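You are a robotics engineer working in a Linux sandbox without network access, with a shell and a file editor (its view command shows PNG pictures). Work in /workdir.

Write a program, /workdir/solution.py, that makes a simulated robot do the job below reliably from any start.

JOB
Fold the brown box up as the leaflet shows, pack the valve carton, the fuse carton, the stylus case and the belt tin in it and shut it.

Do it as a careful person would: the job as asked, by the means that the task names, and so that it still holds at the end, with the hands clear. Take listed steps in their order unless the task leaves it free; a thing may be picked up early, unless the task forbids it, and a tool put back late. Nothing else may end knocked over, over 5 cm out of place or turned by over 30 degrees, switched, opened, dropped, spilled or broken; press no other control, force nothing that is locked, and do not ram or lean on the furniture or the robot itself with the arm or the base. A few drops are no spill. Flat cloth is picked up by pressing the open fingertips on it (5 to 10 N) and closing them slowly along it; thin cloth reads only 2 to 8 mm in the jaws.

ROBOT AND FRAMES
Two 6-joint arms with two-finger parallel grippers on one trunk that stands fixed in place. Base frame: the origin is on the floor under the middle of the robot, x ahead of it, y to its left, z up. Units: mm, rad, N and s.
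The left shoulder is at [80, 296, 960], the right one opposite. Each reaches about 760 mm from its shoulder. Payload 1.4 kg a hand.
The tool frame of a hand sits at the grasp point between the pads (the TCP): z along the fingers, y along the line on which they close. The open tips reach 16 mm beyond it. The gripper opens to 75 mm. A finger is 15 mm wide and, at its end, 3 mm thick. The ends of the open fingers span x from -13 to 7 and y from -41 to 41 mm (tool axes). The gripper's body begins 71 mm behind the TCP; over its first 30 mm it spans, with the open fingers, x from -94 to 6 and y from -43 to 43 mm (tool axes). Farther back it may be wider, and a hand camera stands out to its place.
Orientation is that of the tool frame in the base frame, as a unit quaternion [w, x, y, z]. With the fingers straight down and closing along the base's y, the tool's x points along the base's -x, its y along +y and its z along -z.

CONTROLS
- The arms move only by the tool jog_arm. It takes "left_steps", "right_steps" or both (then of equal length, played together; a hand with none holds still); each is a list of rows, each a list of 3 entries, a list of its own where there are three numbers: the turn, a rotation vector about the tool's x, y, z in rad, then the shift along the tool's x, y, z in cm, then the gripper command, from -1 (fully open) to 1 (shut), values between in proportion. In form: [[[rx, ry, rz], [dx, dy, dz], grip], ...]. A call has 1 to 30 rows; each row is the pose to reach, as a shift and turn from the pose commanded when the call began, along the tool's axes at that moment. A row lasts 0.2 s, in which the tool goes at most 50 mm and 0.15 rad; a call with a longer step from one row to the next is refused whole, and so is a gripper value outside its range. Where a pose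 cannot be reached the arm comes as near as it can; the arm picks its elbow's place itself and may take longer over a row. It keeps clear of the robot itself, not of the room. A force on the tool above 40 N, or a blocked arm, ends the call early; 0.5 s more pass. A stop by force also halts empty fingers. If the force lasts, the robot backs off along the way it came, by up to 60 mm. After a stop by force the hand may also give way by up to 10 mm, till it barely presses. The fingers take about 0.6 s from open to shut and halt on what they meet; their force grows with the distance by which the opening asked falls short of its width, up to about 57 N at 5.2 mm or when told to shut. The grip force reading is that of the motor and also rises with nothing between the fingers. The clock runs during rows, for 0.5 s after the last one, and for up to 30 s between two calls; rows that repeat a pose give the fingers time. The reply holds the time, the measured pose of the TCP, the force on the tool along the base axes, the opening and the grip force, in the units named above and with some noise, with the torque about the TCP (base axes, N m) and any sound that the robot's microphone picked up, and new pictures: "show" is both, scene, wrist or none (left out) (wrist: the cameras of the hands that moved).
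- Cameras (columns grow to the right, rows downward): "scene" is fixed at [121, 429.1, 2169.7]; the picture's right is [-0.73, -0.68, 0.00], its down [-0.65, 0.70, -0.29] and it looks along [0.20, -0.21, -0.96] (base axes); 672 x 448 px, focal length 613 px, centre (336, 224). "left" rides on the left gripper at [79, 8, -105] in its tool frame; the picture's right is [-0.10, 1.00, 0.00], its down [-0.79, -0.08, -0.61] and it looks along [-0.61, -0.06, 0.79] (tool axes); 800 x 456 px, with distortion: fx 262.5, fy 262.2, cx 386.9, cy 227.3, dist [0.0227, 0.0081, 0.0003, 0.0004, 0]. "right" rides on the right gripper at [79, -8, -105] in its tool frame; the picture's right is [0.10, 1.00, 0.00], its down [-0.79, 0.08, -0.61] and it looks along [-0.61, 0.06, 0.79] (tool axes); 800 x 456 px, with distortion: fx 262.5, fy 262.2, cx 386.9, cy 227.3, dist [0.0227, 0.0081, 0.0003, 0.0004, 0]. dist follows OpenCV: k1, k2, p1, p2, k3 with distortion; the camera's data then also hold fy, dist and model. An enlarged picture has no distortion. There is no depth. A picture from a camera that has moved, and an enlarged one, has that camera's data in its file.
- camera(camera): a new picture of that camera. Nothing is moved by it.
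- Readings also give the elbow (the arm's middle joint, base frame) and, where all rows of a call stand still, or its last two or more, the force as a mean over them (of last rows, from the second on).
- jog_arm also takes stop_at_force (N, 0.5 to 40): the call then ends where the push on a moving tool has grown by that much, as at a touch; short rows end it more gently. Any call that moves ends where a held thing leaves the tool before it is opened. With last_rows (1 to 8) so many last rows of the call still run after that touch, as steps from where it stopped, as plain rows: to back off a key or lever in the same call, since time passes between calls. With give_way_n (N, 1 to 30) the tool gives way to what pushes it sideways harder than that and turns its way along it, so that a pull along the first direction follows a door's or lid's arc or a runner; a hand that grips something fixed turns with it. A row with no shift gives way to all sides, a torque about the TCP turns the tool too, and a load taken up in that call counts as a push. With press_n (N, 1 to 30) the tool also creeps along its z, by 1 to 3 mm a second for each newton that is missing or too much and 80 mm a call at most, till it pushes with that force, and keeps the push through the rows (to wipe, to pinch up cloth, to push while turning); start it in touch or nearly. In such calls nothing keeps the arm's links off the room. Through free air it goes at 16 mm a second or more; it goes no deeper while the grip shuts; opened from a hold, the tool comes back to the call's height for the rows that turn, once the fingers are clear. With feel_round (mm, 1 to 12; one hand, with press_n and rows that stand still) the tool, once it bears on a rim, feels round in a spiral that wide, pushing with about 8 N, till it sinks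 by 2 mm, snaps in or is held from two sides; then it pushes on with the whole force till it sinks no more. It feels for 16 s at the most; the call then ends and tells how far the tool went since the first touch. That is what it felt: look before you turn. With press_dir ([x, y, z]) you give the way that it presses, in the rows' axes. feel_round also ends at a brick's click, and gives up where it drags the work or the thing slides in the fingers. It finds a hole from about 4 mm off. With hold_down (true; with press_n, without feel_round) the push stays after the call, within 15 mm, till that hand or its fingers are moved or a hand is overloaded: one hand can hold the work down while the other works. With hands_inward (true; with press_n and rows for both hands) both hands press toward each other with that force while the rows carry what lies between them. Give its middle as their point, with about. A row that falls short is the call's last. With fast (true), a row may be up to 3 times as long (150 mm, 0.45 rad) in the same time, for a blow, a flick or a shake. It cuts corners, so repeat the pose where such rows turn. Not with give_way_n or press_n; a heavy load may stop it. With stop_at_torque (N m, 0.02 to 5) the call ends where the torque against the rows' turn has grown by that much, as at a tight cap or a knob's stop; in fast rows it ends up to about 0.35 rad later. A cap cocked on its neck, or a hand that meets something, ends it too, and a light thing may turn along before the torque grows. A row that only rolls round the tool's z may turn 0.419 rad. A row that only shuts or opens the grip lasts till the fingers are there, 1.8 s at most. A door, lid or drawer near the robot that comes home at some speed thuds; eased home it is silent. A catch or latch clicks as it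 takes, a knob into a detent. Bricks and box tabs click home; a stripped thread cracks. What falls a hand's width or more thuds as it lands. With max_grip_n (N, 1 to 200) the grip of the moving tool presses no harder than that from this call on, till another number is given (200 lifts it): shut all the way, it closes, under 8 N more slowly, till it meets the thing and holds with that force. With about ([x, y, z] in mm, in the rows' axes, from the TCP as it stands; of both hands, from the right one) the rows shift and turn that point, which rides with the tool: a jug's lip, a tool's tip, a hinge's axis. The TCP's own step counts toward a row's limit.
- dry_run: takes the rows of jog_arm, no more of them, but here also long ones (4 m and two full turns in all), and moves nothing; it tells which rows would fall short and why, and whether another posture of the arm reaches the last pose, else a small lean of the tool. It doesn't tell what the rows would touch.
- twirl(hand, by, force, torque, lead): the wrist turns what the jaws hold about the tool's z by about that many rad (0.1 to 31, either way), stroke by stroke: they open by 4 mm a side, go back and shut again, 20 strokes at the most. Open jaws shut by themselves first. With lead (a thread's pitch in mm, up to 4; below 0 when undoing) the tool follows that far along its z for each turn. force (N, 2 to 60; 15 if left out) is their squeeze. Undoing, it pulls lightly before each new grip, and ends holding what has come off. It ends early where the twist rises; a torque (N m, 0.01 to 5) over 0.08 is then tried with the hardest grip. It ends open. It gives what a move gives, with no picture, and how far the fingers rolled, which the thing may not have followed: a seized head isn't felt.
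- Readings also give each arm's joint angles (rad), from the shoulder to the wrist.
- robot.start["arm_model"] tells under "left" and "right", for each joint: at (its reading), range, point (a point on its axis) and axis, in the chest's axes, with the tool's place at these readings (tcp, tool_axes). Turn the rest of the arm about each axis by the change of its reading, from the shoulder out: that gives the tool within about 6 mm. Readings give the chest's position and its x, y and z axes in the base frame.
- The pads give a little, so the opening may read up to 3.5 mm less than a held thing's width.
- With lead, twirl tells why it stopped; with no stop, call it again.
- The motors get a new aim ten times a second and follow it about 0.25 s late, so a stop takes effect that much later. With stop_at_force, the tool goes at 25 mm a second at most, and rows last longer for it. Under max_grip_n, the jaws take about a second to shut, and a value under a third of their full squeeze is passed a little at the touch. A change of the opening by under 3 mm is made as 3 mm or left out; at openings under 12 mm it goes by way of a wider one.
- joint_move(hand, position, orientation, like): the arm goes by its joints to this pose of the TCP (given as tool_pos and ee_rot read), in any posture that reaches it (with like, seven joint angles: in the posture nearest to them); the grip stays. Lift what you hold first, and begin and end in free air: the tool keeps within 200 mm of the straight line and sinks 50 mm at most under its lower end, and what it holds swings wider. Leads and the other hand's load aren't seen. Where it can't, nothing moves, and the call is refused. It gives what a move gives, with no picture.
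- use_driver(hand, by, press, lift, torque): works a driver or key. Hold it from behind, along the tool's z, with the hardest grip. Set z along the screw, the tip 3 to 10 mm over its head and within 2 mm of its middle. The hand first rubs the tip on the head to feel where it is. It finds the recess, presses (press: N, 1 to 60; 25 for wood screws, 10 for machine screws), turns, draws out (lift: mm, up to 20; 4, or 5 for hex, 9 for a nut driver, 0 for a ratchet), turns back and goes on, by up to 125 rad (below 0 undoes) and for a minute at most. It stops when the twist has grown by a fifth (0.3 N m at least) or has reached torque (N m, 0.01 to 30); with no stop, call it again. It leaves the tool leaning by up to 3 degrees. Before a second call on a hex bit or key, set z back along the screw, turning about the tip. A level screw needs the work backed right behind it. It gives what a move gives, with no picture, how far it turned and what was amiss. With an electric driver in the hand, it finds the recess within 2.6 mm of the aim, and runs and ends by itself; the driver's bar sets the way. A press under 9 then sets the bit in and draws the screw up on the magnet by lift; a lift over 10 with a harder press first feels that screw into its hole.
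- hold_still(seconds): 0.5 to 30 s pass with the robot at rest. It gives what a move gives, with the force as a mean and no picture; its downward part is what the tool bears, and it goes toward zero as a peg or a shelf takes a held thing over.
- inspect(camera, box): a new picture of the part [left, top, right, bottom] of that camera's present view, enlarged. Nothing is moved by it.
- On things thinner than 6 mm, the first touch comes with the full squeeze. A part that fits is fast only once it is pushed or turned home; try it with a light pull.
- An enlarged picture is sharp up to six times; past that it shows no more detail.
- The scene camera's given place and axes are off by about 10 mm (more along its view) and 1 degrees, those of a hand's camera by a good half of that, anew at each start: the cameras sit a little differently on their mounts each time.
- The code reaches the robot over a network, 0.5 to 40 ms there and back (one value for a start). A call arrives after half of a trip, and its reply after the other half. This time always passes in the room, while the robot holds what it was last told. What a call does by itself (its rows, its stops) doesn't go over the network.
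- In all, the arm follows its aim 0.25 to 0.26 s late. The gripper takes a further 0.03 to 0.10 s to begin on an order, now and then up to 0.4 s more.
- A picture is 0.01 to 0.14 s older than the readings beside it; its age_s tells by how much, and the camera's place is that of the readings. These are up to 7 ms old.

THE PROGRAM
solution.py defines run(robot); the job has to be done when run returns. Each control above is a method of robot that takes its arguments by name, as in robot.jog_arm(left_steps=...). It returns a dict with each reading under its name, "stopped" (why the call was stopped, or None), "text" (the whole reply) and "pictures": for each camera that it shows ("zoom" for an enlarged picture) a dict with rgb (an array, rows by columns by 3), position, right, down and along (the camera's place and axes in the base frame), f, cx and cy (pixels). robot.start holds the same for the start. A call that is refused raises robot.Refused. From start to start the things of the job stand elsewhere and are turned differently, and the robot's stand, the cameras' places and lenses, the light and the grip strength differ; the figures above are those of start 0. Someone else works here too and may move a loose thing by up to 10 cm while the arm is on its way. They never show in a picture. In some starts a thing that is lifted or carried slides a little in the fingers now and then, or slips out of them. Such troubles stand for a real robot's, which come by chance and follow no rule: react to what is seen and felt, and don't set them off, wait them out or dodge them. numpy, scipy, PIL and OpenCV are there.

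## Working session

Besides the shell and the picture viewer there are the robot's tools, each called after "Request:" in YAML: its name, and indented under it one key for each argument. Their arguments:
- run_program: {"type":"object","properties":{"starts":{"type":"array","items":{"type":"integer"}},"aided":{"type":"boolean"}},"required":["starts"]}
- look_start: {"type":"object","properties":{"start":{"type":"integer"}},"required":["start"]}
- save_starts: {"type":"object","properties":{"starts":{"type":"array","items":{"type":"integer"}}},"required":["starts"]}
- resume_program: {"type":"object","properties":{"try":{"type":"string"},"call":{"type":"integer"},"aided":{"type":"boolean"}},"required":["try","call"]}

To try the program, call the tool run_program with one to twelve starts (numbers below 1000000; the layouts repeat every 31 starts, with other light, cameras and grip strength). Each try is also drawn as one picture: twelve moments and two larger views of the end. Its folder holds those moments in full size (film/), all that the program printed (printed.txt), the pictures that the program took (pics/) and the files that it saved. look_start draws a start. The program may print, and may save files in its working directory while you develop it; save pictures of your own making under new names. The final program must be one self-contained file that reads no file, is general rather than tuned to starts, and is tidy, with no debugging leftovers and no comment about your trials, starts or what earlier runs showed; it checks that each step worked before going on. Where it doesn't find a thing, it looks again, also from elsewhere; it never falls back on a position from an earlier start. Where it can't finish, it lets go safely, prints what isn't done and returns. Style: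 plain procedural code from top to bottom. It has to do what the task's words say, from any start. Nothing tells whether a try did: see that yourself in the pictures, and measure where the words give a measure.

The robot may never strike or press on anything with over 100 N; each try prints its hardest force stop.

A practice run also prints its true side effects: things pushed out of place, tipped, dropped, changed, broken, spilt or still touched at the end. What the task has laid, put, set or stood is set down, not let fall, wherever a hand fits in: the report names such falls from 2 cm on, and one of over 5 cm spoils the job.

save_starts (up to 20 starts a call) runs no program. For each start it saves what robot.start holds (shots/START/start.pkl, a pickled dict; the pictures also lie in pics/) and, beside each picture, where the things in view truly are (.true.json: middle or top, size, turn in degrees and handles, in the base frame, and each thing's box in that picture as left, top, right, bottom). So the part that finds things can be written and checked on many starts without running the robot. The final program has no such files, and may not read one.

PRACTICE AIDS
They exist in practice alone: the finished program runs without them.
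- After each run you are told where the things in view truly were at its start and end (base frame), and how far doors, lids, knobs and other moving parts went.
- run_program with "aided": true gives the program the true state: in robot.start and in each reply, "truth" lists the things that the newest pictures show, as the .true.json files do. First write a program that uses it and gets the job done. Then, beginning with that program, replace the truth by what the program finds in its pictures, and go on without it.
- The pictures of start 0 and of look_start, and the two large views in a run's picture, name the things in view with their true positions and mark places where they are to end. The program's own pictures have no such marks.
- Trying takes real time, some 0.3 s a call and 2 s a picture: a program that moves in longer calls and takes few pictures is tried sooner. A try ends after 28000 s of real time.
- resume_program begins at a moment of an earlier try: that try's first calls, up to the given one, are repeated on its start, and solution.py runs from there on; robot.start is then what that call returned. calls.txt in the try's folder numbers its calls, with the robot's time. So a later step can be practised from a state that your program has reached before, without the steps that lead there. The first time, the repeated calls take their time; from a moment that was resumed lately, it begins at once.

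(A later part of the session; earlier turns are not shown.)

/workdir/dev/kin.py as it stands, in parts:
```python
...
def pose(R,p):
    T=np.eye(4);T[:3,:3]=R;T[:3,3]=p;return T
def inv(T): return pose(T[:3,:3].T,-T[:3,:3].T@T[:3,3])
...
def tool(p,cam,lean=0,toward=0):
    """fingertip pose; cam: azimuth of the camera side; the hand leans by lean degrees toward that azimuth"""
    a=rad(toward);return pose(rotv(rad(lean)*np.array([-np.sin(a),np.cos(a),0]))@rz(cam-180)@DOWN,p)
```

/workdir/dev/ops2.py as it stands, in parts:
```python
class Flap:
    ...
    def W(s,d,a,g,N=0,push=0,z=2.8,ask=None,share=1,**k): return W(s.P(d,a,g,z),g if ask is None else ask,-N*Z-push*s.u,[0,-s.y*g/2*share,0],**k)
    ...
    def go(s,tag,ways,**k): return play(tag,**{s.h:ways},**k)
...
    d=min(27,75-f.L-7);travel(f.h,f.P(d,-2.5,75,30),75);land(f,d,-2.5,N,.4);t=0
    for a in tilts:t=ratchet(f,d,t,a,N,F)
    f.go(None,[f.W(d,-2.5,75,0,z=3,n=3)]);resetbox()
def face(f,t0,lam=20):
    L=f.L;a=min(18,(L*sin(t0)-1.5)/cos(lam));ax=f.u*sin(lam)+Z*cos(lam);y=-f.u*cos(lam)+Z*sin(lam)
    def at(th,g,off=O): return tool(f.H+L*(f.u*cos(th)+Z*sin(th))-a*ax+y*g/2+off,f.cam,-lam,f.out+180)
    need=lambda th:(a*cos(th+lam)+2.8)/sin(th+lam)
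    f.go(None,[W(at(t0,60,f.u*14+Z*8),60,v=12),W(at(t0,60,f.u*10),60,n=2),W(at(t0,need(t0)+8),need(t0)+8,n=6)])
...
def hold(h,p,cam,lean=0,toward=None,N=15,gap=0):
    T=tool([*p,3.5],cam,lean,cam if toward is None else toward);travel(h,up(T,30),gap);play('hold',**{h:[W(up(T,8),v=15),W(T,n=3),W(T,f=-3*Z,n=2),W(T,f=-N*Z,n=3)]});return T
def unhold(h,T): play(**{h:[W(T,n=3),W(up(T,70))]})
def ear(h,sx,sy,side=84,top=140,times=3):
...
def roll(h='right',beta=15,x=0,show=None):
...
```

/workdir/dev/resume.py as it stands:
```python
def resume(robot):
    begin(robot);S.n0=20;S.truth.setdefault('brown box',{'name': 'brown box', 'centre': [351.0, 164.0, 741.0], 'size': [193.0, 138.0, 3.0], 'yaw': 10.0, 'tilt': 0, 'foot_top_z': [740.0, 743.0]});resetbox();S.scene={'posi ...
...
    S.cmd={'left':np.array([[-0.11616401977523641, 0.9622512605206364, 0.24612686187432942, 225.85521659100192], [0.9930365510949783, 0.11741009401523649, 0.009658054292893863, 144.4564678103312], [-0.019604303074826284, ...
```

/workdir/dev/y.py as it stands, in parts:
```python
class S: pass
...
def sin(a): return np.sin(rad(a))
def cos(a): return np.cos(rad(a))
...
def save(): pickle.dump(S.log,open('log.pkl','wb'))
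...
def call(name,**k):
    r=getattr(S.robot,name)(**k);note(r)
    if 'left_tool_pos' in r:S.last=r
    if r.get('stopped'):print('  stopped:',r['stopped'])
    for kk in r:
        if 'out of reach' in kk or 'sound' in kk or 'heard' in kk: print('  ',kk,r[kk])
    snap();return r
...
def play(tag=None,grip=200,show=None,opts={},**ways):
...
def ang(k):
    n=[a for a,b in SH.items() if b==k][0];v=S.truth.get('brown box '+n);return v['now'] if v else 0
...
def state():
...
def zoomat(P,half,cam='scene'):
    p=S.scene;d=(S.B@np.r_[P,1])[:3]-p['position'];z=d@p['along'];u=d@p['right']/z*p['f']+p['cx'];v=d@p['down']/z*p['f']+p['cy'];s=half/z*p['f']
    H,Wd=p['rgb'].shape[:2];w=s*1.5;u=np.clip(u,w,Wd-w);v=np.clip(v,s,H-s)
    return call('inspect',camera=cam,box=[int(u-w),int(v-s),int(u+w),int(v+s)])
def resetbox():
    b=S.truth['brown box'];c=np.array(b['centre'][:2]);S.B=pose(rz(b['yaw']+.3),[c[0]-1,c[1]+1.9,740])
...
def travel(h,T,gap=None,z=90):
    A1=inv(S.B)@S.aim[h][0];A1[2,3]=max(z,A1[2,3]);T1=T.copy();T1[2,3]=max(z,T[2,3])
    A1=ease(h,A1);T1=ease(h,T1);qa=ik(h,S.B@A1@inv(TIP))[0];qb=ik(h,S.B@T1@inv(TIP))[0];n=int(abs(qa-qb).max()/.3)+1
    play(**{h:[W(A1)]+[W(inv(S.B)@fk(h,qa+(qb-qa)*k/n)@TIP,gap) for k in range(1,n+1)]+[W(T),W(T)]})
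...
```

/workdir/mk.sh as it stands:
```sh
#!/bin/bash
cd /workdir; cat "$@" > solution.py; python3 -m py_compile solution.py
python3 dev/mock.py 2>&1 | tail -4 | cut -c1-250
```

```bash
cd /workdir && cat dev/ops2.py dev/e11.py
```

```text
class Flap:
    def __init__(s,key,H,out,L,cam,h='left'):
        s.key=key;s.H=np.r_[H,0];s.out=out;s.u=azv(out);s.L=L;s.cam=cam;s.h=h;s.y=np.sign(s.P(0,0,0)[:3,1]@s.u)
    def P(s,d,a,g,z=2.8): return tool(s.H+s.u*(-d+g/2*cos(a))+Z*(z+g/2*sin(a)),s.cam,a,s.out+180)
    def W(s,d,a,g,N=0,push=0,z=2.8,ask=None,share=1,**k): return W(s.P(d,a,g,z),g if ask is None else ask,-N*Z-push*s.u,[0,-s.y*g/2*share,0],**k)
    def G(s,th,r): return tool(s.H+[0,0,1.4]+r*(Z*sin(th)+s.u*cos(th)),s.cam,th-90,s.out+180)
    def go(s,tag,ways,**k): return play(tag,**{s.h:ways},**k)
def stuck(f,d,t0,a0,a):
    """flap angle and gap when the edge, met at angle t0 with tilt a0, stays on the same spot of the finger"""
    e=-(d+f.L*cos(t0))*sin(a0)+f.L*sin(t0)*cos(a0);th=a+deg(np.arcsin(min(1,(e+d*sin(a))/f.L)));return th,d*cos(a)+f.L*cos(th-a)
def land(f,d,a,N,share=1):
    f.go(None,[f.W(d,a,75,z=12,v=15),f.W(d,a,75,z=8,n=2)])
    f.go(None,[f.W(d,a,75,z=2,n=3),f.W(d,a,75,3,z=2,n=2,share=share),f.W(d,a,75,N,n=4,share=share)])
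def ratchet(f,d,t0,tilt,N=22,F=12,push=3,n=6):
    _,g=stuck(f,d,t0,-2.5,-2.5)
    f.go('close',[f.W(d,-2.5,g,N,push,ask=0,share=.5),f.W(d,-2.5,g,N,push,ask=0,share=.5,n=4)],grip=F)
    ways=[f.W(d,a,stuck(f,d,t0,-2.5,a)[1],N,push,ask=0) for a in np.linspace(-2.5,tilt,n+1)[1:]];th=stuck(f,d,t0,-2.5,tilt)[0]
    f.go(f'tilt th{th:.0f}',ways,grip=F)
    f.go('back',[f.W(d,tilt-5,75,10,n=2),f.W(d,-2.5,75,10,n=4,share=.5),f.W(d,-2.5,75,N,n=2,share=.5)]);return .57*(th-9)
def over(f,d,a0,a1,N=24,F=20,push=4,top=138):
    g1=d*sin(180-top)/sin(top-a1)-4
    f.go('over',[f.W(d,a,g,N,push*s,ask=g-4) for s,a,g in zip(np.minimum(1,np.linspace(.3,2,10)),np.minimum(a1,np.linspace(a0,a1+(a1-a0)*.5,10)),np.linspace(72,g1,10))]+[f.W(d,a1,g1,N,push,ask=g1-4,n=2)],grip=F)
    f.go('open',[f.W(d,a1,75,12,n=5),f.W(d,a0,75,0,z=6,n=3)])
def lift(f,tilts=(16,28),F=12,N=21):
    d=min(27,75-f.L-7);travel(f.h,f.P(d,-2.5,75,30),75);land(f,d,-2.5,N,.4);t=0
    for a in tilts:t=ratchet(f,d,t,a,N,F)
    f.go(None,[f.W(d,-2.5,75,0,z=3,n=3)]);resetbox()
def face(f,t0,lam=20):
    L=f.L;a=min(18,(L*sin(t0)-1.5)/cos(lam));ax=f.u*sin(lam)+Z*cos(lam);y=-f.u*cos(lam)+Z*sin(lam)
    def at(th,g,off=O): return tool(f.H+L*(f.u*cos(th)+Z*sin(th))-a*ax+y*g/2+off,f.cam,-lam,f.out+180)
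    need=lambda th:(a*cos(th+lam)+2.8)/sin(th+lam)
    f.go(None,[W(at(t0,60,f.u*14+Z*8),60,v=12),W(at(t0,60,f.u*10),60,n=2),W(at(t0,need(t0)+8),need(t0)+8,n=6)])
    f.go('shut',[W(at(th,need(th)),need(th)-3 if need(th)>11 else 0) for th in np.linspace(t0,90-lam,7)]+[W(f.G(90-lam,L-a),0),W(f.G(90-lam,L-a),0,n=2)]);return L-a
def carry(f,r,B,th=86):
    A=S.B;n=nsteps(A,B,20,.08);f.go('carry',[W(f.G(th,r),n=2)]+[W(inv(A)@between(A,B,k/n)@f.G(th,r)) for k in range(1,n+1)]);S.B=B
def fold(f,B1=None,B2=None,top=138,lam=20,**k):
    lift(f,**k);r=face(f,max(8,ang(f.key)),lam)
    if B1 is not None:carry(f,r,B1)
    for c in range(3):
        f.go('fold',[W(f.G(t,r)) for t in np.r_[np.arange(84,top,6.5),top,top]])
        f.go(None,[W(f.G(t,r)) for t in np.r_[np.arange(top,84,-6.5),84]])
    if B2 is not None:carry(f,r,B2)
    f.go(None,[W(f.G(82,r),30),W(f.G(82,r),30,n=2)])
    f.go('off',[W(f.G(82,r+35),v=12)]);resetbox()
def hold(h,p,cam,lean=0,toward=None,N=15,gap=0):
    T=tool([*p,3.5],cam,lean,cam if toward is None else toward);travel(h,up(T,30),gap);play('hold',**{h:[W(up(T,8),v=15),W(T,n=3),W(T,f=-3*Z,n=2),W(T,f=-N*Z,n=3)]});return T
def unhold(h,T): play(**{h:[W(T,n=3),W(up(T,70))]})
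def ear(h,sx,sy,side=84,top=140,times=3):
    u=np.array([sx*cos(side),0,sin(side)]);w=np.array([-sx*sin(side),0,cos(side)]);e0=np.array([0,sy,0.]);H=np.array([96.5*sx,65.8*sy,1.4]);rho=32 if sx<0 else 42
    def at(psi):
        e=e0*cos(psi)+w*sin(psi);x=e*sx;return pose(np.c_[x,np.cross(-u,x),-u],H+u*23+e*rho)
    travel(h,up(at(0),45),36);play('grip',**{h:[W(at(0),v=15),W(at(0)),W(at(0),0),W(at(0),0,n=3)]})
    for c in range(times):
        play('ear',**{h:[W(at(p)) for p in np.arange(6 if c==0 else 86,top+1,6)]+[W(at(top))]})
        play(**{h:[W(at(p)) for p in np.arange(top,79,-6)]})
    play('off',**{h:[W(at(80),30),W(at(80),30,n=2),W(up(at(80),45),v=15)]})
def roll(h='right',beta=15,x=0,show=None):
    def T(y,z,lam,g):
        R=tool(O,180,lam,-90)[:3,:3]@ry(-beta);j=R[:,1]*np.sign(R[1,1]);return pose(R,np.array([x,y,z])-j*g/2)
    arc=lambda r,a:(-69-r*cos(a)-2*sin(a),1.4+r*sin(a)-2*cos(a))
    travel(h,T(-185,25,50,0),0)
    play('under',**{h:[W(T(-182,7,50,0),v=8),W(T(-160,7,50,0),v=5)]})
    play('wall',**{h:[W(T(*arc(r,a),lam,0)) for r,a,lam in zip(np.interp(np.arange(14),[0,4,8,13],[88,72,72,84]),np.linspace(10,92,14),np.linspace(50,25,14))]})
    top=lambda s,a:(-66+s*sin(a)-2*cos(a),50+s*cos(a)+2*sin(a))
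    play('top',**{h:[W(T(*top(34,a),lam,g),g,f=np.array([0,5*max(0,cos(a)),-6*sin(a)])) for a,lam,g in zip(np.linspace(10,90,9),np.linspace(25,15,9),np.linspace(10,60,9))]})
    if show:zoomat([0,-60,20],100)
    play('down',**{h:[W(T(*top(s,a),lam,g),g,f=np.array([0,0,-8.])) for s,a,lam,g in zip(np.linspace(33,28,5),np.linspace(100,140,5),np.linspace(12,0,5),np.linspace(58,34,5))]})
    if show:zoomat([0,-60,20],100)
    play('squeeze',**{h:[W(T(-70.4+g,z,0,g),g if g>12 else 0,f=np.array([0,0,-4.])) for g,z in ((24,26),(18,24),(13,22),(10,20),(10,20),(10,20),(10,20))]})
    play('open',**{h:[W(T(-53,20,0,25),25,n=3),W(T(-53,75,0,25),v=15)]})
def run(robot):
    begin(robot)
    try:
        fold(Flap('LS',[-96.5,0],180,48,90),Bp(358,160,12),Bp(350,160,5),N=20)
        fold(Flap("RS",[96.5,0],0,48,90),None,Bp(388,165,-17),lam=14,tilts=(20,36),N=18)
        T=hold('right',(75,-155),180,45,-90)
        ear('left',-1,-1);travel('left',tool([0,60,90],180))
        unhold('right',T);resetbox()
        T=hold('right',(-70,-155),180,45,-90)
        ear('left',1,-1);ear('left',1,1);ear('left',-1,1)
        unhold('right',T);travel('right',tool([-60,-330,120],180));resetbox();zoomat([0,0,0],130)
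        f=Flap('IW',[15,-118],-90,50,0+180);lift(f,(20,32),F=14,N=21);f.go('off',[f.W(20,0,75,z=60)])
        T=hold('left',(40,15),180,38,90,N=20)
        roll(show=1);unhold('left',T);zoomat([0,0,0],130)
    finally: save()
```

Request:
run_program:
  starts: [2]
  aided: true

```text
start 2: the program crashed; ended at 136 s after 57 calls; force stops 0; side effects: none; picture: runs/026_start2/film.png
truly, at the start (base frame, mm): brown box middle [432.0, 160.0, 741.0], turned 8.0 degrees; valve carton middle [302.0, -117.0, 762.0], turned -84.0 degrees; brown box inside top [432.0, 162.0, 743.0], turned 8.0 degrees; fuse carton middle [371.0, -142.0, 762.0], turned -99.0 degrees; stylus case middle [442.0, -107.0, 760.0], turned -78.0 degrees; belt tin middle [516.0, -137.0, 759.0], turned -90.0 degrees; brown box left side middle [313.0, 143.0, 741.0], turned to 0.0 degrees (shut 90.0, open 0.0); brown box left front ear middle [327.0, 49.0, 741.0], turned to -0.0 degrees (shut 90.0, open 0.0); brown box left back ear middle [300.0, 235.0, 741.0], turned to 0.0 degrees (shut 90.0, open 0.0); brown box front wall middle [446.0, 68.0, 741.0], turned to -0.0 degrees (shut 90.0, open 0.0); brown box wall top middle [449.0, 40.0, 741.0], turned to -0.0 degrees (shut 90.0, open 0.0); brown box back wall middle [419.0, 252.0, 741.0], turned to -0.0 degrees (shut 90.0, open 0.0); brown box inner wall middle [453.0, 14.0, 741.0], turned to -0.0 degrees (shut 90.0, open 0.0); brown box left lid wing middle [298.0, 327.0, 741.0], turned to 0.0 degrees (shut 90.0, open 0.0); putty tin middle [520.0, -375.0, 757.0], turned -100.0 degrees; brown box lid middle [407.0, 339.0, 741.0], turned to -0.0 degrees (shut 90.0, open 0.0)
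truly, at the end (base frame, mm): brown box middle [393.0, 169.0, 742.0], turned -19.0 degrees; valve carton middle [302.0, -117.0, 762.0], turned -84.0 degrees; brown box inside top [394.0, 170.0, 743.0], turned -19.0 degrees; fuse carton middle [371.0, -142.0, 762.0], turned -99.0 degrees; stylus case middle [442.0, -107.0, 760.0], turned -78.0 degrees; belt tin middle [516.0, -137.0, 759.0], turned -90.0 degrees; brown box inner wall middle [346.0, 29.0, 742.0], turned to 0.4 degrees (shut 90.0, open 0.0); brown box left front ear middle [300.0, 125.0, 772.0], turned to 78.8 degrees (shut 90.0, open 0.0); brown box wall top middle [354.0, 54.0, 742.0], turned to 0.3 degrees (shut 90.0, open 0.0); brown box back wall middle [423.0, 257.0, 742.0], turned to -0.1 degrees (shut 90.0, open 0.0); brown box front wall middle [363.0, 80.0, 742.0], turned to -0.9 degrees (shut 90.0, open 0.0); brown box left back ear middle [326.0, 289.0, 765.0], turned to -0.8 degrees (shut 90.0, open 0.0); brown box left side middle [296.0, 202.0, 765.0], turned to 76.1 degrees (shut 90.0, open 0.0); brown box right back ear middle [520.0, 223.0, 765.0], turned to -1.3 degrees (shut 90.0, open 0.0); brown box right side middle [490.0, 136.0, 765.0], turned to 76.6 degrees (shut 90.0, open 0.0); brown box lid middle [451.0, 340.0, 741.0], turned to 0.3 degrees (shut 90.0, open 0.0)
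truly, parts that move: brown box left side turns from 90 (shut) to 0 (open) degrees: 0 at the start, 0 to 135 on the way, 76.1 at the end; brown box left front ear turns from 90 (shut) to 0 (open) degrees: -0 at the start, -0.9 to 140.9 on the way, 78.8 at the end; brown box left back ear turns from 90 (shut) to 0 (open) degrees: 0 at the start, -0.9 to 0.1 on the way, -0.8 at the end; brown box front wall turns from 90 (shut) to 0 (open) degrees: -0 at the start, -2.8 to 0.3 on the way, -0.9 at the end; brown box wall top turns from 90 (shut) to 0 (open) degrees: -0 at the start, -0.1 to 0.7 on the way, 0.3 at the end; brown box back wall turns from 90 (shut) to 0 (open) degrees: -0 at the start, -0.6 to 0.8 on the way, -0.1 at the end; brown box inner wall turns from 90 (shut) to 0 (open) degrees: -0 at the start, -0 to 1.4 on the way, 0.4 at the end; brown box left lid wing turns from 90 (shut) to 0 (open) degrees: 0 at the start, 0 to 0 on the way, 0 at the end
 F[-3  1  1] g3.0/7 
#20 carry L d[ 2.5 -2.1  1.3] F[ 3 -4 -2] g3.0/6  LS85 box356,158,741,y5,t0
#22 off L d[ 0.7 -0.5  0.6] F[ 0  0 -2] g30.0/0  LS76
#26 close L d[-0.4 -1.  -3.5] F[ 4  0 16] g64.4/9  box358,158,741,y5,t0
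#27 tilt th32 L d[-3.8 -2.9 -4.9] F[ 4  0 14] g49.2/0  RS10 box356,158,741,y5,t0
#28 back L d[ 5.7 -0.5 -3.8] F[-3  2 17] g74.7/0 
#29 close L d[ 0.  -1.7 -4. ] F[ 6 -1 16] g58.8/14 
#30 tilt th68 L d[-1.4 -4.2 -6.5] F[ 3  0 15] g44.0/11  RS47 box346,158,741,y4,t0
#31 back L d[ 5.5 -3.2 -3.5] F[ 0  1 15] g74.7/0  RS24
#34 shut L d[-3.2 -0.7 -0.7] F[0 0 0] g3.3/8  RS72 box341,161,742,y3,t0
#35 fold L d[ 1.7 -1.1  3.7] F[-1 -2  5] g3.3/8  RS136 box348,163,741,y4,t0
#37 fold L d[ 1.5 -2.   3.4] F[1 0 3] g3.3/8  RF-2 RB-2
#39 fold L d[ 2.9 -1.3  3.9] F[ 1 -1  2] g3.3/7 
#41 carry L d[-2.9  2.4  1.3] F[-4  3  1] g3.0/6  RS85 box386,167,742,y-17,t0
#43 off L d[-0.1  0.3 -0.2] F[-5  2 -2] g30.0/0  RS77
#45 hold R d[-0.9 -2.  -6.3] F[ 0 -3 16] g0.0/38 
#47 grip L d[ 1.3 -0.3 -1.4] F[ 0 -1  2] g2.2/50  LS84
#48 ear L d[ 0.9 -2.5 -0.4] F[ 3 -2 -1] g2.2/50  LF141 FW-3 box392,168,743,y-19,t1
#50 ear L d[ 1.2 -1.3 -0.7] F[ 2 -2 -2] g2.2/50 
#52 ear L d[ 0.9 -1.8 -0.7] F[ 1 -1 -1] g2.2/50 
#54 off L d[1.4 2.2 1.9] F[-3  1 -1] g30.0/0  LS76 LF79 FW-1
   right hand out of reach, approached as far as the arm can row 9 (row 9: the arm would meet the robot's body; short by 17.0 mm and 0.0 rad)
Traceback (most recent call last):
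  File "solution.py", line 214, in run
    T=hold('right',(-70,-155),180,45,-90)
  File "solution.py", line 181, in hold
    T=tool([*p,3.5],cam,lean,cam if toward is None else toward);travel(h,up(T,30),gap);play('hold',**{h:[W(up(T,8),v=15),W(T,n=3),W(T,f=-3*Z,n=2),W(T,f=-N*Z,n=3)]});return T
                                                                ~~~~~~^^^^^^^^^^^^^^^^
  File "solution.py", line 128, in travel
    play(**{h:[W(A1)]+[W(inv(S.B)@fk(h,qa+(qb-qa)*k/n)@TIP,gap) for k in range(1,n+1)]+[W(T),W(T)]})
    ~~~~^^^^^^^^^^^^^^^^^^^^^^^^^^^^^^^^^^^^^^^^^^^^^^^^^^^^^^^^^^^^^^^^^^^^^^^^^^^^^^^^^^^^^^^^^^^^
  File "solution.py", line 98, in play
    if any('out of reach' in kk for kk in r):raise RuntimeError('short')
                                             ^^^^^^^^^^^^^^^^^^^^^^^^^^^
RuntimeError: short
```

```bash
cd /workdir && cat dev/res.py dev/resume.py dev/mock.py; tail -8 runs/026_start2/calls.txt | cut -c1-150; ls runs/026_start2
```

```text
import sys,pickle,numpy as np
run,c=sys.argv[1],int(sys.argv[2]);n0=int(sys.argv[3]) if len(sys.argv)>3 else 0
L=pickle.load(open(f'/workdir/runs/{run}/log.pkl','rb'));d=L[c-n0];d.pop('r');d['scene']={k:(v if k!='rgb' else np.zeros((v.shape[0],v.shape[1],0))) for k,v in d['scene'].items()}
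open('/workdir/dev/resume.py','w').write(f"def resume(robot):\n    begin(robot);S.n0={c}\n    for k,v in pickle.loads({pickle.dumps(d)!r}).items():setattr(S,k,v)\n    note(robot.start);S.log=[];snap()\n")
def resume(robot):
    begin(robot);S.n0=20;S.truth.setdefault('brown box',{'name': 'brown box', 'centre': [351.0, 164.0, 741.0], 'size': [193.0, 138.0, 3.0], 'yaw': 10.0, 'tilt': 0, 'foot_top_z': [740.0, 743.0]});resetbox();S.scene={'position': [188.7, -21.1, 1859.1], 'right': [-0.3501, -0.9367, 0.0], 'down': [-0.9168, 0.3427, -0.2052], 'along': [0.1922, -0.0718, -0.9787], 'f': 603.6, 'cx': 336.0, 'cy': 224.0}
    S.scene={k:np.array(v) for k,v in S.scene.items()};S.scene['rgb']=np.zeros((448,672,3))
    S.cmd={'left':np.array([[-0.11616401977523641, 0.9622512605206364, 0.24612686187432942, 225.85521659100192], [0.9930365510949783, 0.11741009401523649, 0.009658054292893863, 144.4564678103312], [-0.019604303074826284, 0.24553488845738414, -0.969189501517206, 825.7389668171014], [0.0, 0.0, 0.0, 1.0]]),'right':np.array([[-0.9999900017396974, 0.003973308644295893, -0.002051643014115544, 325.3], [0.00402529959786997, 0.9996540601935264, -0.025991477482917972, -528.2], [0.0019476611069673877, -0.02599947609116014, -0.999660059149708, 953.3], [0.0, 0.0, 0.0, 1.0]])}
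"""kinematic stand-in for the robot: catches Python and reach errors only"""
import sys,pickle,json,runpy,io,contextlib,os,numpy as np
sys.path.insert(0,'/workdir/dev');from kin import *
class Robot:
    class Refused(Exception):pass
    def __init__(s,n):
        s.start=pickle.load(open(f'/workdir/shots/{n}/start.pkl','rb'));s.start['truth']=json.load(open(f'/workdir/shots/{n}/pics/000_scene.true.json'))['things'];s.r=dict(s.start);s.n=0;s.rows=0
        s.T={h:fk(h,np.array(s.r[h+'_joint angles'])[J]) for h in HANDS}
    def jog_arm(s,**k):
        s.n+=1;s.r=dict(s.r,stopped=None)
        for h in HANDS:
            if h+'_steps' in k:
                assert len(k[h+'_steps'])<=30;r,d,g=k[h+'_steps'][-1];s.T[h]=T=s.T[h]@pose(rotv(r),np.array(d)*10);q=ik(h,T)[0];n=len(k[h+'_steps'])
                s.r[h+'_joint angles']=list(np.insert(q,2,0));s.r[h+'_tool_pos']=T[:3,3];s.r[h+'_ee_rot']=np.roll(Rot.from_matrix(T[:3,:3]).as_quat(),1);s.r[h+'_finger_gap']=(1-g)*37.5
        s.rows+=n;return s.r
    def inspect(s,**k):return s.r
    camera=hold_still=dry_run=inspect
g=runpy.run_path('/workdir/solution.py');R=Robot(int(sys.argv[1]) if len(sys.argv)>1 else 2);os.chdir('/tmp')
g['run'].__globals__['resetbox']=lambda:None
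if 'resume' in g:
    g['resume'](R);R.T={h:g['S'].cmd[h] for h in HANDS};R.start['truth']=list(g['S'].truth.values());R.r['truth']=R.start['truth']
with contextlib.redirect_stdout(io.StringIO()): g['run'](R)
print('mock ok',R.n,'calls',R.rows,'rows')
50 119.5 s jog_arm
51 122.3 s jog_arm
52 125.0 s jog_arm
53 127.8 s jog_arm
54 129.8 s jog_arm
55 132.1 s jog_arm
56 133.8 s jog_arm
57 136.2 s jog_arm
calls.txt
film
film.png
log.pkl
pics
printed.txt
solution.py
```

```bash
cd /workdir && python3 dev/res.py 026_start2 54 && cat > dev/e12.py <<'E'
def run(robot):
    resume(robot)
    try:
        travel('left',tool([0,60,90],180))
        T=inv(S.B)@S.aim['right'][0];unhold('right',T);resetbox()
        T=hold('right',(0,-158),180,45,-80)
        ear('left',1,-1);ear('left',1,1);ear('left',-1,1)
        unhold('right',T);travel('right',tool([60,-330,120],180));resetbox();zoomat([0,0,0],130)
        f=Flap('IW',[15,-118],-90,50,0+180);lift(f,(20,32),F=14,N=21);f.go('off',[f.W(20,0,75,z=60)])
        T=hold('left',(40,15),180,38,90,N=20)
        roll(show=1);unhold('left',T);zoomat([0,0,0],130)
    finally: save()
E
./mk.sh dev/kin.py dev/y.py dev/ops2.py dev/resume.py dev/e12.py
```

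```text
mock ok 54 calls 552 rows
```

Request:
resume_program:
  try: "026_start2"
  call: 54
  aided: true

```text
start 2: the program crashed; ended at 267 s after 54 calls; force stops 0; side effects: spares box inner is still touched; spares box right side is still touched; spares box right back ear is still touched; picture: runs/027_start2/film.png
truly, at the start (base frame, mm): brown box middle [432.0, 160.0, 741.0], turned 8.0 degrees; valve carton middle [302.0, -117.0, 762.0], turned -84.0 degrees; brown box inside top [432.0, 162.0, 743.0], turned 8.0 degrees; fuse carton middle [371.0, -142.0, 762.0], turned -99.0 degrees; stylus case middle [442.0, -107.0, 760.0], turned -78.0 degrees; belt tin middle [516.0, -137.0, 759.0], turned -90.0 degrees; brown box left side middle [313.0, 143.0, 741.0], turned to 0.0 degrees (shut 90.0, open 0.0); brown box left front ear middle [327.0, 49.0, 741.0], turned to -0.0 degrees (shut 90.0, open 0.0); brown box left back ear middle [300.0, 235.0, 741.0], turned to 0.0 degrees (shut 90.0, open 0.0); brown box front wall middle [446.0, 68.0, 741.0], turned to -0.0 degrees (shut 90.0, open 0.0); brown box wall top middle [449.0, 40.0, 741.0], turned to -0.0 degrees (shut 90.0, open 0.0); brown box back wall middle [419.0, 252.0, 741.0], turned to -0.0 degrees (shut 90.0, open 0.0); brown box inner wall middle [453.0, 14.0, 741.0], turned to -0.0 degrees (shut 90.0, open 0.0); brown box left lid wing middle [298.0, 327.0, 741.0], turned to 0.0 degrees (shut 90.0, open 0.0); putty tin middle [520.0, -375.0, 757.0], turned -100.0 degrees; brown box lid middle [407.0, 339.0, 741.0], turned to -0.0 degrees (shut 90.0, open 0.0)
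truly, at the end (base frame, mm): brown box middle [398.0, 200.0, 741.0], turned -25.0 degrees; valve carton middle [302.0, -117.0, 762.0], turned -84.0 degrees; brown box inside top [399.0, 201.0, 743.0], turned -25.0 degrees; fuse carton middle [371.0, -142.0, 762.0], turned -99.0 degrees; stylus case middle [442.0, -107.0, 760.0], turned -78.0 degrees; belt tin middle [516.0, -137.0, 759.0], turned -90.0 degrees; brown box wall top middle [372.0, 145.0, 791.0], turned to 42.3 degrees (shut 90.0, open 0.0); brown box inner wall middle [383.0, 168.0, 802.0], turned to 19.6 degrees (shut 90.0, open 0.0); brown box front wall middle [370.0, 140.0, 766.0], turned to 97.7 degrees (shut 90.0, open 0.0); brown box right back ear middle [500.0, 231.0, 772.0], turned to 76.0 degrees (shut 90.0, open 0.0); brown box right side middle [492.0, 155.0, 764.0], turned to 71.9 degrees (shut 90.0, open 0.0); brown box right front ear middle [449.0, 120.0, 772.0], turned to 121.3 degrees (shut 90.0, open 0.0); brown box back wall middle [438.0, 284.0, 741.0], turned to 0.3 degrees (shut 90.0, open 0.0); brown box left front ear middle [304.0, 188.0, 772.0], turned to 121.0 degrees (shut 90.0, open 0.0); brown box left side middle [304.0, 244.0, 765.0], turned to 72.3 degrees (shut 90.0, open 0.0); brown box left back ear middle [357.0, 298.0, 772.0], turned to 77.6 degrees (shut 90.0, open 0.0)
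truly, parts that move: brown box left side turns from 90 (shut) to 0 (open) degrees: 0 at the start, 0 to 135 on the way, 72.3 at the end; brown box left front ear turns from 90 (shut) to 0 (open) degrees: -0 at the start, -0.9 to 140.9 on the way, 121 at the end; brown box left back ear turns from 90 (shut) to 0 (open) degrees: 0 at the start, -0.9 to 140.1 on the way, 77.6 at the end; brown box front wall turns from 90 (shut) to 0 (open) degrees: -0 at the start, -2.9 to 97.7 on the way, 97.7 at the end; brown box wall top turns from 90 (shut) to 0 (open) degrees: -0 at the start, -0.2 to 42.3 on the way, 42.3 at the end; brown box back wall turns from 90 (shut) to 0 (open) degrees: -0 at the start, -0.6 to 5 on the way, 0.3 at the end; brown box inner wall turns from 90 (shut) to 0 (open) degrees: -0 at the start, -1.1 to 19.6 on the way, 19.6 at the end; brown box left lid wing turns from 90 (shut) to 0 (open) degrees: 0 at the start, 0 to 0 on the way, 0 at the end
.3 1.6] F[ 0  1 -1] g30.0/0  RS77 RB78
#78 grip L d[-3.2 -2.7 -1.9] F[-1 -1  0] g2.2/50  LS84
#79 ear L d[-1.1 -1.  -0.7] F[ 1 -1 -1] g2.2/49  LB140 FW-3
#81 ear L d[-1.5 -0.8 -1.1] F[ 0 -1  0] g2.2/50 
#83 ear L d[-1.3 -1.  -0.9] F[ 2 -1 -2] g2.2/50 
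#85 off L d[0.6 0.1 0.9] F[0 0 0] g30.0/0  LS76 LB78 FW-1
#92 close L d[-3.4 -1.8 -3. ] F[ 1 -4 18] g71.8/9 
#93 tilt th31 L d[-3.6 -2.5 -3.2] F[ 1 -5 16] g63.3/7  RF98 WT17 IW14
#94 back L d[-3.3 -7.5 -2.8] F[ 0 -2 17] g74.4/0  RF78 WT3 IW-1 box396,179,742,y-19,t0
#95 close L d[-3.9 -0.4 -3.3] F[-4 -1 19] g53.6/7 
#96 tilt th59 L d[-4.5 -0.4 -6.8] F[-3 -6 21] g48.1/12  RS84 RF95 WT17 IW19 box398,181,741,y-19,t0
#97 back L d[ -4.5 -10.1  -2.8] F[ 1 -3 20] g74.4/0  RS77 RF78 WT1 IW4 box399,185,742,y-19,t0
#99 off L d[-0.2  0.5  1.1] F[ 6 -3 -2] g74.7/0  WT2
#101 hold L d[ 1.2  9.3 -1.6] F[ 0  1 21] g0.0/36  RS72 RB75 BW4 box399,186,746,y-19,t4
#103 under R d[-0.  -0.2 -2.2] F[ 1 -1 -3] g0.0/38 
#104 wall R d[ -7.4 -22.  -11.1] F[1 1 0] g0.0/38  RB77 FW49 WT24 IW13 box398,197,747,y-24,t5
#105 top R d[-5.2  2.   7.9] F[-2 -3  8] g60.3/0  LS72 LF118 RF117 FW97 WT38 IW19 BW0 box398,200,741,y-25,t0
#107 down R d[-3.6 16.5 27.2] F[-3 -9 14] g34.0/0  LF121 RF121 WT42
Traceback (most recent call last):
  File "solution.py", line 220, in run
    roll(show=1);unhold('left',T);zoomat([0,0,0],130)
    ~~~~^^^^^^^^
  File "solution.py", line 204, in roll
    play('squeeze',**{h:[W(T(-70.4+g,z,0,g),g if g>12 else 0,f=np.array([0,0,-4.])) for g,z in ((24,26),(18,24),(13,22),(10,20),(10,20),(10,20),(10,20))]})
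    ~~~~^^^^^^^^^^^^^^^^^^^^^^^^^^^^^^^^^^^^^^^^^^^^^^^^^^^^^^^^^^^^^^^^^^^^^^^^^^^^^^^^^^^^^^^^^^^^^^^^^^^^^^^^^^^^^^^^^^^^^^^^^^^^^^^^^^^^^^^^^^^^^^^^^^^
  File "solution.py", line 89, in play
    rows={h:rowsof(h,w) for h,w in ways.items()};n=max(len(r) for r in rows.values())
            ~~~~~~^^^^^
  File "solution.py", line 84, in rowsof
    D=command(h,between(T0,T,s),f0+s*(f-f0),at0+s*(at-at0));m=nsteps(C,D,45,.14)
  File "solution.py", line 76, in command
    if e<-.03:raise RuntimeError(f'ik short {h} {e:.2f} {T[:3,3]} {deg(q)}')
              ^^^^^^^^^^^^^^^^^^^^^^^^^^^^^^^^^^^^^^^^^^^^^^^^^^^^^^^^^^^^^^
RuntimeError: ik short right -0.04 [379.3 132.6 766. ] [ 54.   78.4  22.1  74.9 104.3  72.2]
```

View /workdir/runs/027_start2/film.png

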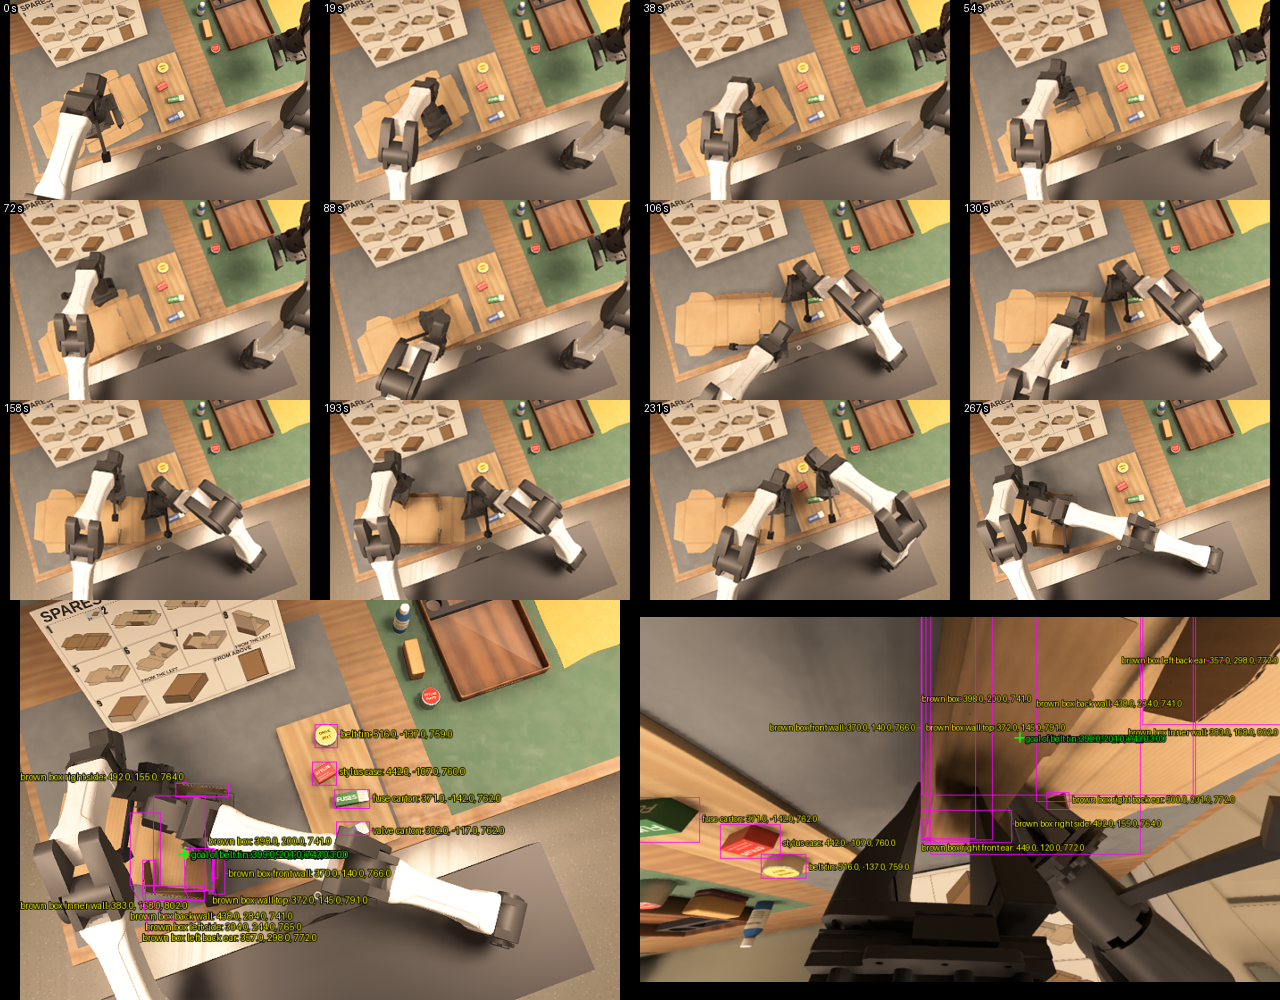

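```bash
cd /workdir && head -16 runs/027_start2/printed.txt; ls runs/027_start2/pics runs/027_start2/film
```

```text
#58 hold R d[-1.  -1.3 -5.4] F[-2 -2 15] g0.0/38  LS76 RS77 LF79 box393,169,742,y-19,t0
#60 grip L d[ 0.2 -1.3  3.6] F[1 0 2] g2.2/49  RS84
#61 ear L d[-0.3 -2.3  3.2] F[1 0 1] g2.2/50  RF140
#63 ear L d[-0.1 -1.1  3. ] F[ 8 -3  1] g2.2/50 
#65 ear L d[-0.6 -1.3  2.2] F[ 2 -1  2] g2.2/50 
#67 off L d[-1.   0.5  1.2] F[-1  1 -1] g30.0/0  RS77 RF78
#69 grip L d[-2.6  0.3 -1.5] F[-1 -1  1] g2.2/50  RS84
#70 ear L d[-2.7  2.2 -1.1] F[-4  0  0] g2.2/50  RB139
#72 ear L d[-2.1  1.4 -0.8] F[2 1 0] g2.2/50 
#74 ear L d[-2.6  1.6 -0.7] F[-2  0  0] g2.2/50 
#76 off L d[0.1 1.3 1.6] F[ 0  1 -1] g30.0/0  RS77 RB78
#78 grip L d[-3.2 -2.7 -1.9] F[-1 -1  0] g2.2/50  LS84
#79 ear L d[-1.1 -1.  -0.7] F[ 1 -1 -1] g2.2/49  LB140 FW-3
#81 ear L d[-1.5 -0.8 -1.1] F[ 0 -1  0] g2.2/50 
#83 ear L d[-1.3 -1.  -0.9] F[ 2 -1 -2] g2.2/50 
#85 off L d[0.6 0.1 0.9] F[0 0 0] g30.0/0  LS76 LB78 FW-1
runs/027_start2/film:
00_0s.png
01_19s.png
02_38s.png
03_54s.png
04_72s.png
05_88s.png
06_106s.png
07_130s.png
08_158s.png
09_193s.png
10_231s.png
11_267s.png

runs/027_start2/pics:
118_zoom.json
118_zoom.png
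139_zoom.json
139_zoom.png
141_zoom.json
141_zoom.png
```

```bash
cd /workdir
python3 dev/res.py 026_start2 53 && cat > dev/e13.py <<'E'
def run(robot):
    resume(robot);h='left';sx=sy=-1;side=84
    u=np.array([sx*cos(side),0,sin(side)]);w=np.array([-sx*sin(side),0,cos(side)]);e0=np.array([0,sy,0.]);H=np.array([96.5*sx,65.8*sy,1.4]);rho=32
    def at(psi):
        e=e0*cos(psi)+w*sin(psi);x=e*sx;return pose(np.c_[x,np.cross(-u,x),-u],H+u*23+e*rho)
    def turn(a,b): return [W(at(p)) for p in np.linspace(a,b,int(abs(a-b)/6)+2)[1:]]
    try:
        cur=80
        for a in (55,30,0,-20,100,140):
            play('to %d'%a,left=[W(at(cur),0,n=4)]+turn(cur,a)+[W(at(a),n=2)])
            mid=(a+70)/2 if a<100 else a-30
            play('rel',left=[W(at(a),30)]+[W(at(p),70) for p in np.linspace(a,mid,6)]+[W(at(mid),n=3)])
            call('hold_still',seconds=2);call('camera',camera='left');cur=ang('LF');print('  rest',cur)
            play(left=turn(mid,cur))
    finally: save()
E
./mk.sh dev/kin.py dev/y.py dev/ops2.py dev/resume.py dev/e13.py
```

```text
mock ok 18 calls 225 rows
```

Request:
resume_program:
  try: "026_start2"
  call: 53
  aided: true

```text
start 2: the program crashed; ended at 162 s after 16 calls; force stops 0; side effects: spares box inner is still touched; spares box left front ear is still touched; picture: runs/028_start2/film.png
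truly, at the start (base frame, mm): brown box middle [432.0, 160.0, 741.0], turned 8.0 degrees; valve carton middle [302.0, -117.0, 762.0], turned -84.0 degrees; brown box inside top [432.0, 162.0, 743.0], turned 8.0 degrees; fuse carton middle [371.0, -142.0, 762.0], turned -99.0 degrees; stylus case middle [442.0, -107.0, 760.0], turned -78.0 degrees; belt tin middle [516.0, -137.0, 759.0], turned -90.0 degrees; brown box left side middle [313.0, 143.0, 741.0], turned to 0.0 degrees (shut 90.0, open 0.0); brown box left front ear middle [327.0, 49.0, 741.0], turned to -0.0 degrees (shut 90.0, open 0.0); brown box left back ear middle [300.0, 235.0, 741.0], turned to 0.0 degrees (shut 90.0, open 0.0); brown box front wall middle [446.0, 68.0, 741.0], turned to -0.0 degrees (shut 90.0, open 0.0); brown box wall top middle [449.0, 40.0, 741.0], turned to -0.0 degrees (shut 90.0, open 0.0); brown box back wall middle [419.0, 252.0, 741.0], turned to -0.0 degrees (shut 90.0, open 0.0); brown box inner wall middle [453.0, 14.0, 741.0], turned to -0.0 degrees (shut 90.0, open 0.0); brown box left lid wing middle [298.0, 327.0, 741.0], turned to 0.0 degrees (shut 90.0, open 0.0); putty tin middle [520.0, -375.0, 757.0], turned -100.0 degrees; brown box lid middle [407.0, 339.0, 741.0], turned to -0.0 degrees (shut 90.0, open 0.0)
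truly, at the end (base frame, mm): brown box middle [390.0, 169.0, 743.0], turned -18.0 degrees; valve carton middle [302.0, -117.0, 762.0], turned -84.0 degrees; brown box inside top [390.0, 170.0, 744.0], turned -18.0 degrees; fuse carton middle [371.0, -142.0, 762.0], turned -99.0 degrees; stylus case middle [442.0, -107.0, 760.0], turned -78.0 degrees; brown box left front ear middle [262.0, 111.0, 767.0], turned to -9.8 degrees (shut 90.0, open 0.0); brown box right front ear middle [459.0, 47.0, 767.0], turned to -1.2 degrees (shut 90.0, open 0.0); brown box inner wall middle [345.0, 28.0, 742.0], turned to 1.6 degrees (shut 90.0, open 0.0); brown box wall top middle [353.0, 54.0, 742.0], turned to 0.8 degrees (shut 90.0, open 0.0); brown box left side middle [295.0, 199.0, 767.0], turned to 83.2 degrees (shut 90.0, open 0.0); brown box front wall middle [361.0, 80.0, 743.0], turned to -3.3 degrees (shut 90.0, open 0.0); order board middle [416.0, -127.0, 745.0], turned -90.0 degrees; brown box right side middle [487.0, 138.0, 766.0], turned to 76.5 degrees (shut 90.0, open 0.0); brown box left back ear middle [323.0, 288.0, 765.0], turned to -0.8 degrees (shut 90.0, open 0.0); brown box back wall middle [418.0, 257.0, 742.0], turned to 0.9 degrees (shut 90.0, open 0.0); brown box right back ear middle [516.0, 226.0, 764.0], turned to -1.2 degrees (shut 90.0, open 0.0)
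truly, parts that move: brown box left side turns from 90 (shut) to 0 (open) degrees: 0 at the start, 0 to 135 on the way, 83.2 at the end; brown box left front ear turns from 90 (shut) to 0 (open) degrees: -0 at the start, -9.8 to 140.9 on the way, -9.8 at the end; brown box left back ear turns from 90 (shut) to 0 (open) degrees: 0 at the start, -0.9 to 0.1 on the way, -0.8 at the end; brown box front wall turns from 90 (shut) to 0 (open) degrees: -0 at the start, -7.5 to 0.3 on the way, -3.3 at the end; brown box wall top turns from 90 (shut) to 0 (open) degrees: -0 at the start, -0.2 to 1.7 on the way, 0.8 at the end; brown box back wall turns from 90 (shut) to 0 (open) degrees: -0 at the start, -0.6 to 2.2 on the way, 0.9 at the end; brown box inner wall turns from 90 (shut) to 0 (open) degrees: -0 at the start, -0 to 3.2 on the way, 1.6 at the end; brown box left lid wing turns from 90 (shut) to 0 (open) degrees: 0 at the start, 0 to 0 on the way, 0 at the end
#54 to 55 L d[-0.9  3.4 -2. ] F[ 2  0 -1] g2.2/50  LS84 RS77 LF56 box392,168,744,y-18,t1
#55 rel L d[ 0.9  0.9 -0.4] F[ 1 -1  0] g69.9/0  LS76 LF62 box392,168,742,y-18,t0
  rest 62.5
#59 to 30 L d[2.7 2.2 3.3] F[ 1 -2  1] g2.2/50  LS79 LF31 FW-8 WT2 IW3 BW2 box391,168,744,y-18,t2
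#60 rel L d[-1.4 -0.2 -0.2] F[-1  0  0] g70.3/0  LS76 LF58 FW-1 IW0 BW0 box392,169,742,y-18,t0
  rest 58.1
#64 to 0 L d[ 3.6 -1.1  2.2] F[-2  1  1] g2.2/50  LS82 LF-0 FW-7 IW3 BW2 box390,168,744,y-18,t2
#65 rel L d[ 0.2  0.3 -0.4] F[-1  1  0] g69.9/0  LS76 LF26 FW-1 IW0 BW0 box390,169,742,y-18,t0
  rest 26.5
   left hand out of reach, approached as far as the arm can row 11 (row 11: the arm would meet the robot's body; short by 2.0 mm and 0.07 rad)
Traceback (most recent call last):
  File "solution.py", line 219, in run
    play('to %d'%a,left=[W(at(cur),0,n=4)]+turn(cur,a)+[W(at(a),n=2)])
    ~~~~^^^^^^^^^^^^^^^^^^^^^^^^^^^^^^^^^^^^^^^^^^^^^^^^^^^^^^^^^^^^^^
  File "solution.py", line 98, in play
    if any('out of reach' in kk for kk in r):raise RuntimeError('short')
                                             ^^^^^^^^^^^^^^^^^^^^^^^^^^^
RuntimeError: short
```

```bash
cd /workdir
cat > dev/fw.py <<'E'
def ev(D): return np.array([0,-cos(D),sin(D)])
def nv(D): return np.array([0,sin(D),cos(D)])
def wallpt(x,phi,hook,s): return np.array([x,-69,1.4])+48*ev(phi)+7*ev(phi+hook/2)+s*ev(phi+hook)
def lean(p,lam): return tool(p,180,lam,90)
def tipat(c,lam,g,sg,D=0,Fy=0,ask=None,**k):
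    j=np.array([0,cos(lam),-sin(lam)]);return W(lean(c-sg*g/2*j,lam),g if ask is None else ask,np.array([0,Fy,-D]),[0,sg*g/2,0],**k)
def lin(n,*pairs): return zip(*[np.linspace(a,b,n+1)[1:] for a,b in pairs])
def look(): call('camera',camera='left');print('    ',state())
def frontwall_a(x=-28):
    f=Flap('IW',[x,-121],-90,47,180);lift(f,(20,34),F=14,N=21);t0=ang('IW')+ang('WT');print('t0',t0)
    s=face(f,max(8,t0),40)-3;print('s',s)
    G=lambda phi,hook,s,**k:W(lean(wallpt(x,phi,hook,s),phi+hook-90),**k)
    play('bend',left=[G(a,b,s,f=-3*Z) for a,b in lin(14,(10,46),(40,94))]+[G(46,94,s,f=-3*Z)])
    play('back',left=[G(a,b,s) for a,b in lin(11,(46,20),(94,42))])
    deep=lambda phi,r,off=0,**k:W(lean(np.array([x,-69,1.4])+r*ev(phi)+off*nv(phi),phi-90),**k)
    play('in',left=[G(20,42,s,gap=44,n=3),deep(45,40,-10,gap=44,v=8)])
    play('deep',left=[deep(45,40,0,gap=10,n=4),deep(45,40,gap=0),deep(45,40,n=3)])
    for c in range(2):
        play('FW',left=[deep(a,40,f=-3*Z) for a in np.r_[np.arange(60,102,6),102,102]])
        play(left=[deep(a,40) for a in np.r_[np.arange(96,57,-6),57]])
    play('out',left=[deep(57,40,gap=25,n=3),deep(57,85,v=10)])
    play('shallow',left=[deep(57,85,gap=0),deep(57,85,n=3)])
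    play('over',left=[G(a,b,30,f=-d*Z) for a,b,d in lin(15,(57,78),(0,72),(0,6))]+[G(78,72,30,f=-6*Z)])
def frontwall_b(x=-28):
    top=lambda phi,hook,s:wallpt(x,phi,hook,s)-1.4*nv(phi+hook)
    play('trans',left=[tipat(top(a,b,30),l,g,-1,8,1) for a,b,l,g in lin(4,(78,79),(72,80),(60,50),(8,18))]+[tipat(top(a,b,30),l,g,-1,8,1) for a,b,l,g in lin(9,(79,82),(80,103),(50,-8),(18,32))])
    c=top(82,103,30)
    play('closed',left=[tipat(c,-8,g,-1,8,1) for g in (24,16,8,0,0,0)])
    c=top(82,103,32)
    play('swap',left=[tipat(c,15,0,1,8,1)]+[tipat(c,15,g,1,8,1) for g in (10,20,30,40,50,54)]+[tipat(c,l,54,1,8,1) for l in (9,3,-3,-9,-15)])
    play('down',left=[tipat(top(a,b,32),-15,g,1,9) for a,b,g in lin(8,(82,90),(103,140),(54,32))])
    mid=lambda g,z,l,D,ask:W(lean(np.array([x,-70.4+g/2,z]),l),ask,-D*Z)
    play('squeeze',left=[mid(g,z,l,8,g-2) for g,z,l in lin(5,(31,14),(22,18),(-15,-3))]+[mid(10,18,0,4,0)]*4)
    play('open',left=[W(lean(np.array([x,-65.5,18]),0),25,n=3),W(lean(np.array([x,-65.5,80]),0),v=15)]);look()
E
python3 dev/res.py 027_start2 85 54 && cat > dev/e14.py <<'E'
def run(robot):
    resume(robot)
    try:
        unhold('right',inv(S.B)@S.aim['right'][0]);travel('right',tool([120,-380,150],180));resetbox()
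        frontwall_a();frontwall_b()
    finally: save()
E
./mk.sh dev/kin.py dev/y.py dev/ops2.py dev/fw.py dev/resume.py dev/e14.py; sed -n '84,87p' runs/027_start2/calls.txt
```

```text
mock ok 31 calls 291 rows
84 220.7 s jog_arm
85 222.7 s jog_arm
86 224.4 s jog_arm
87 227.2 s jog_arm
```

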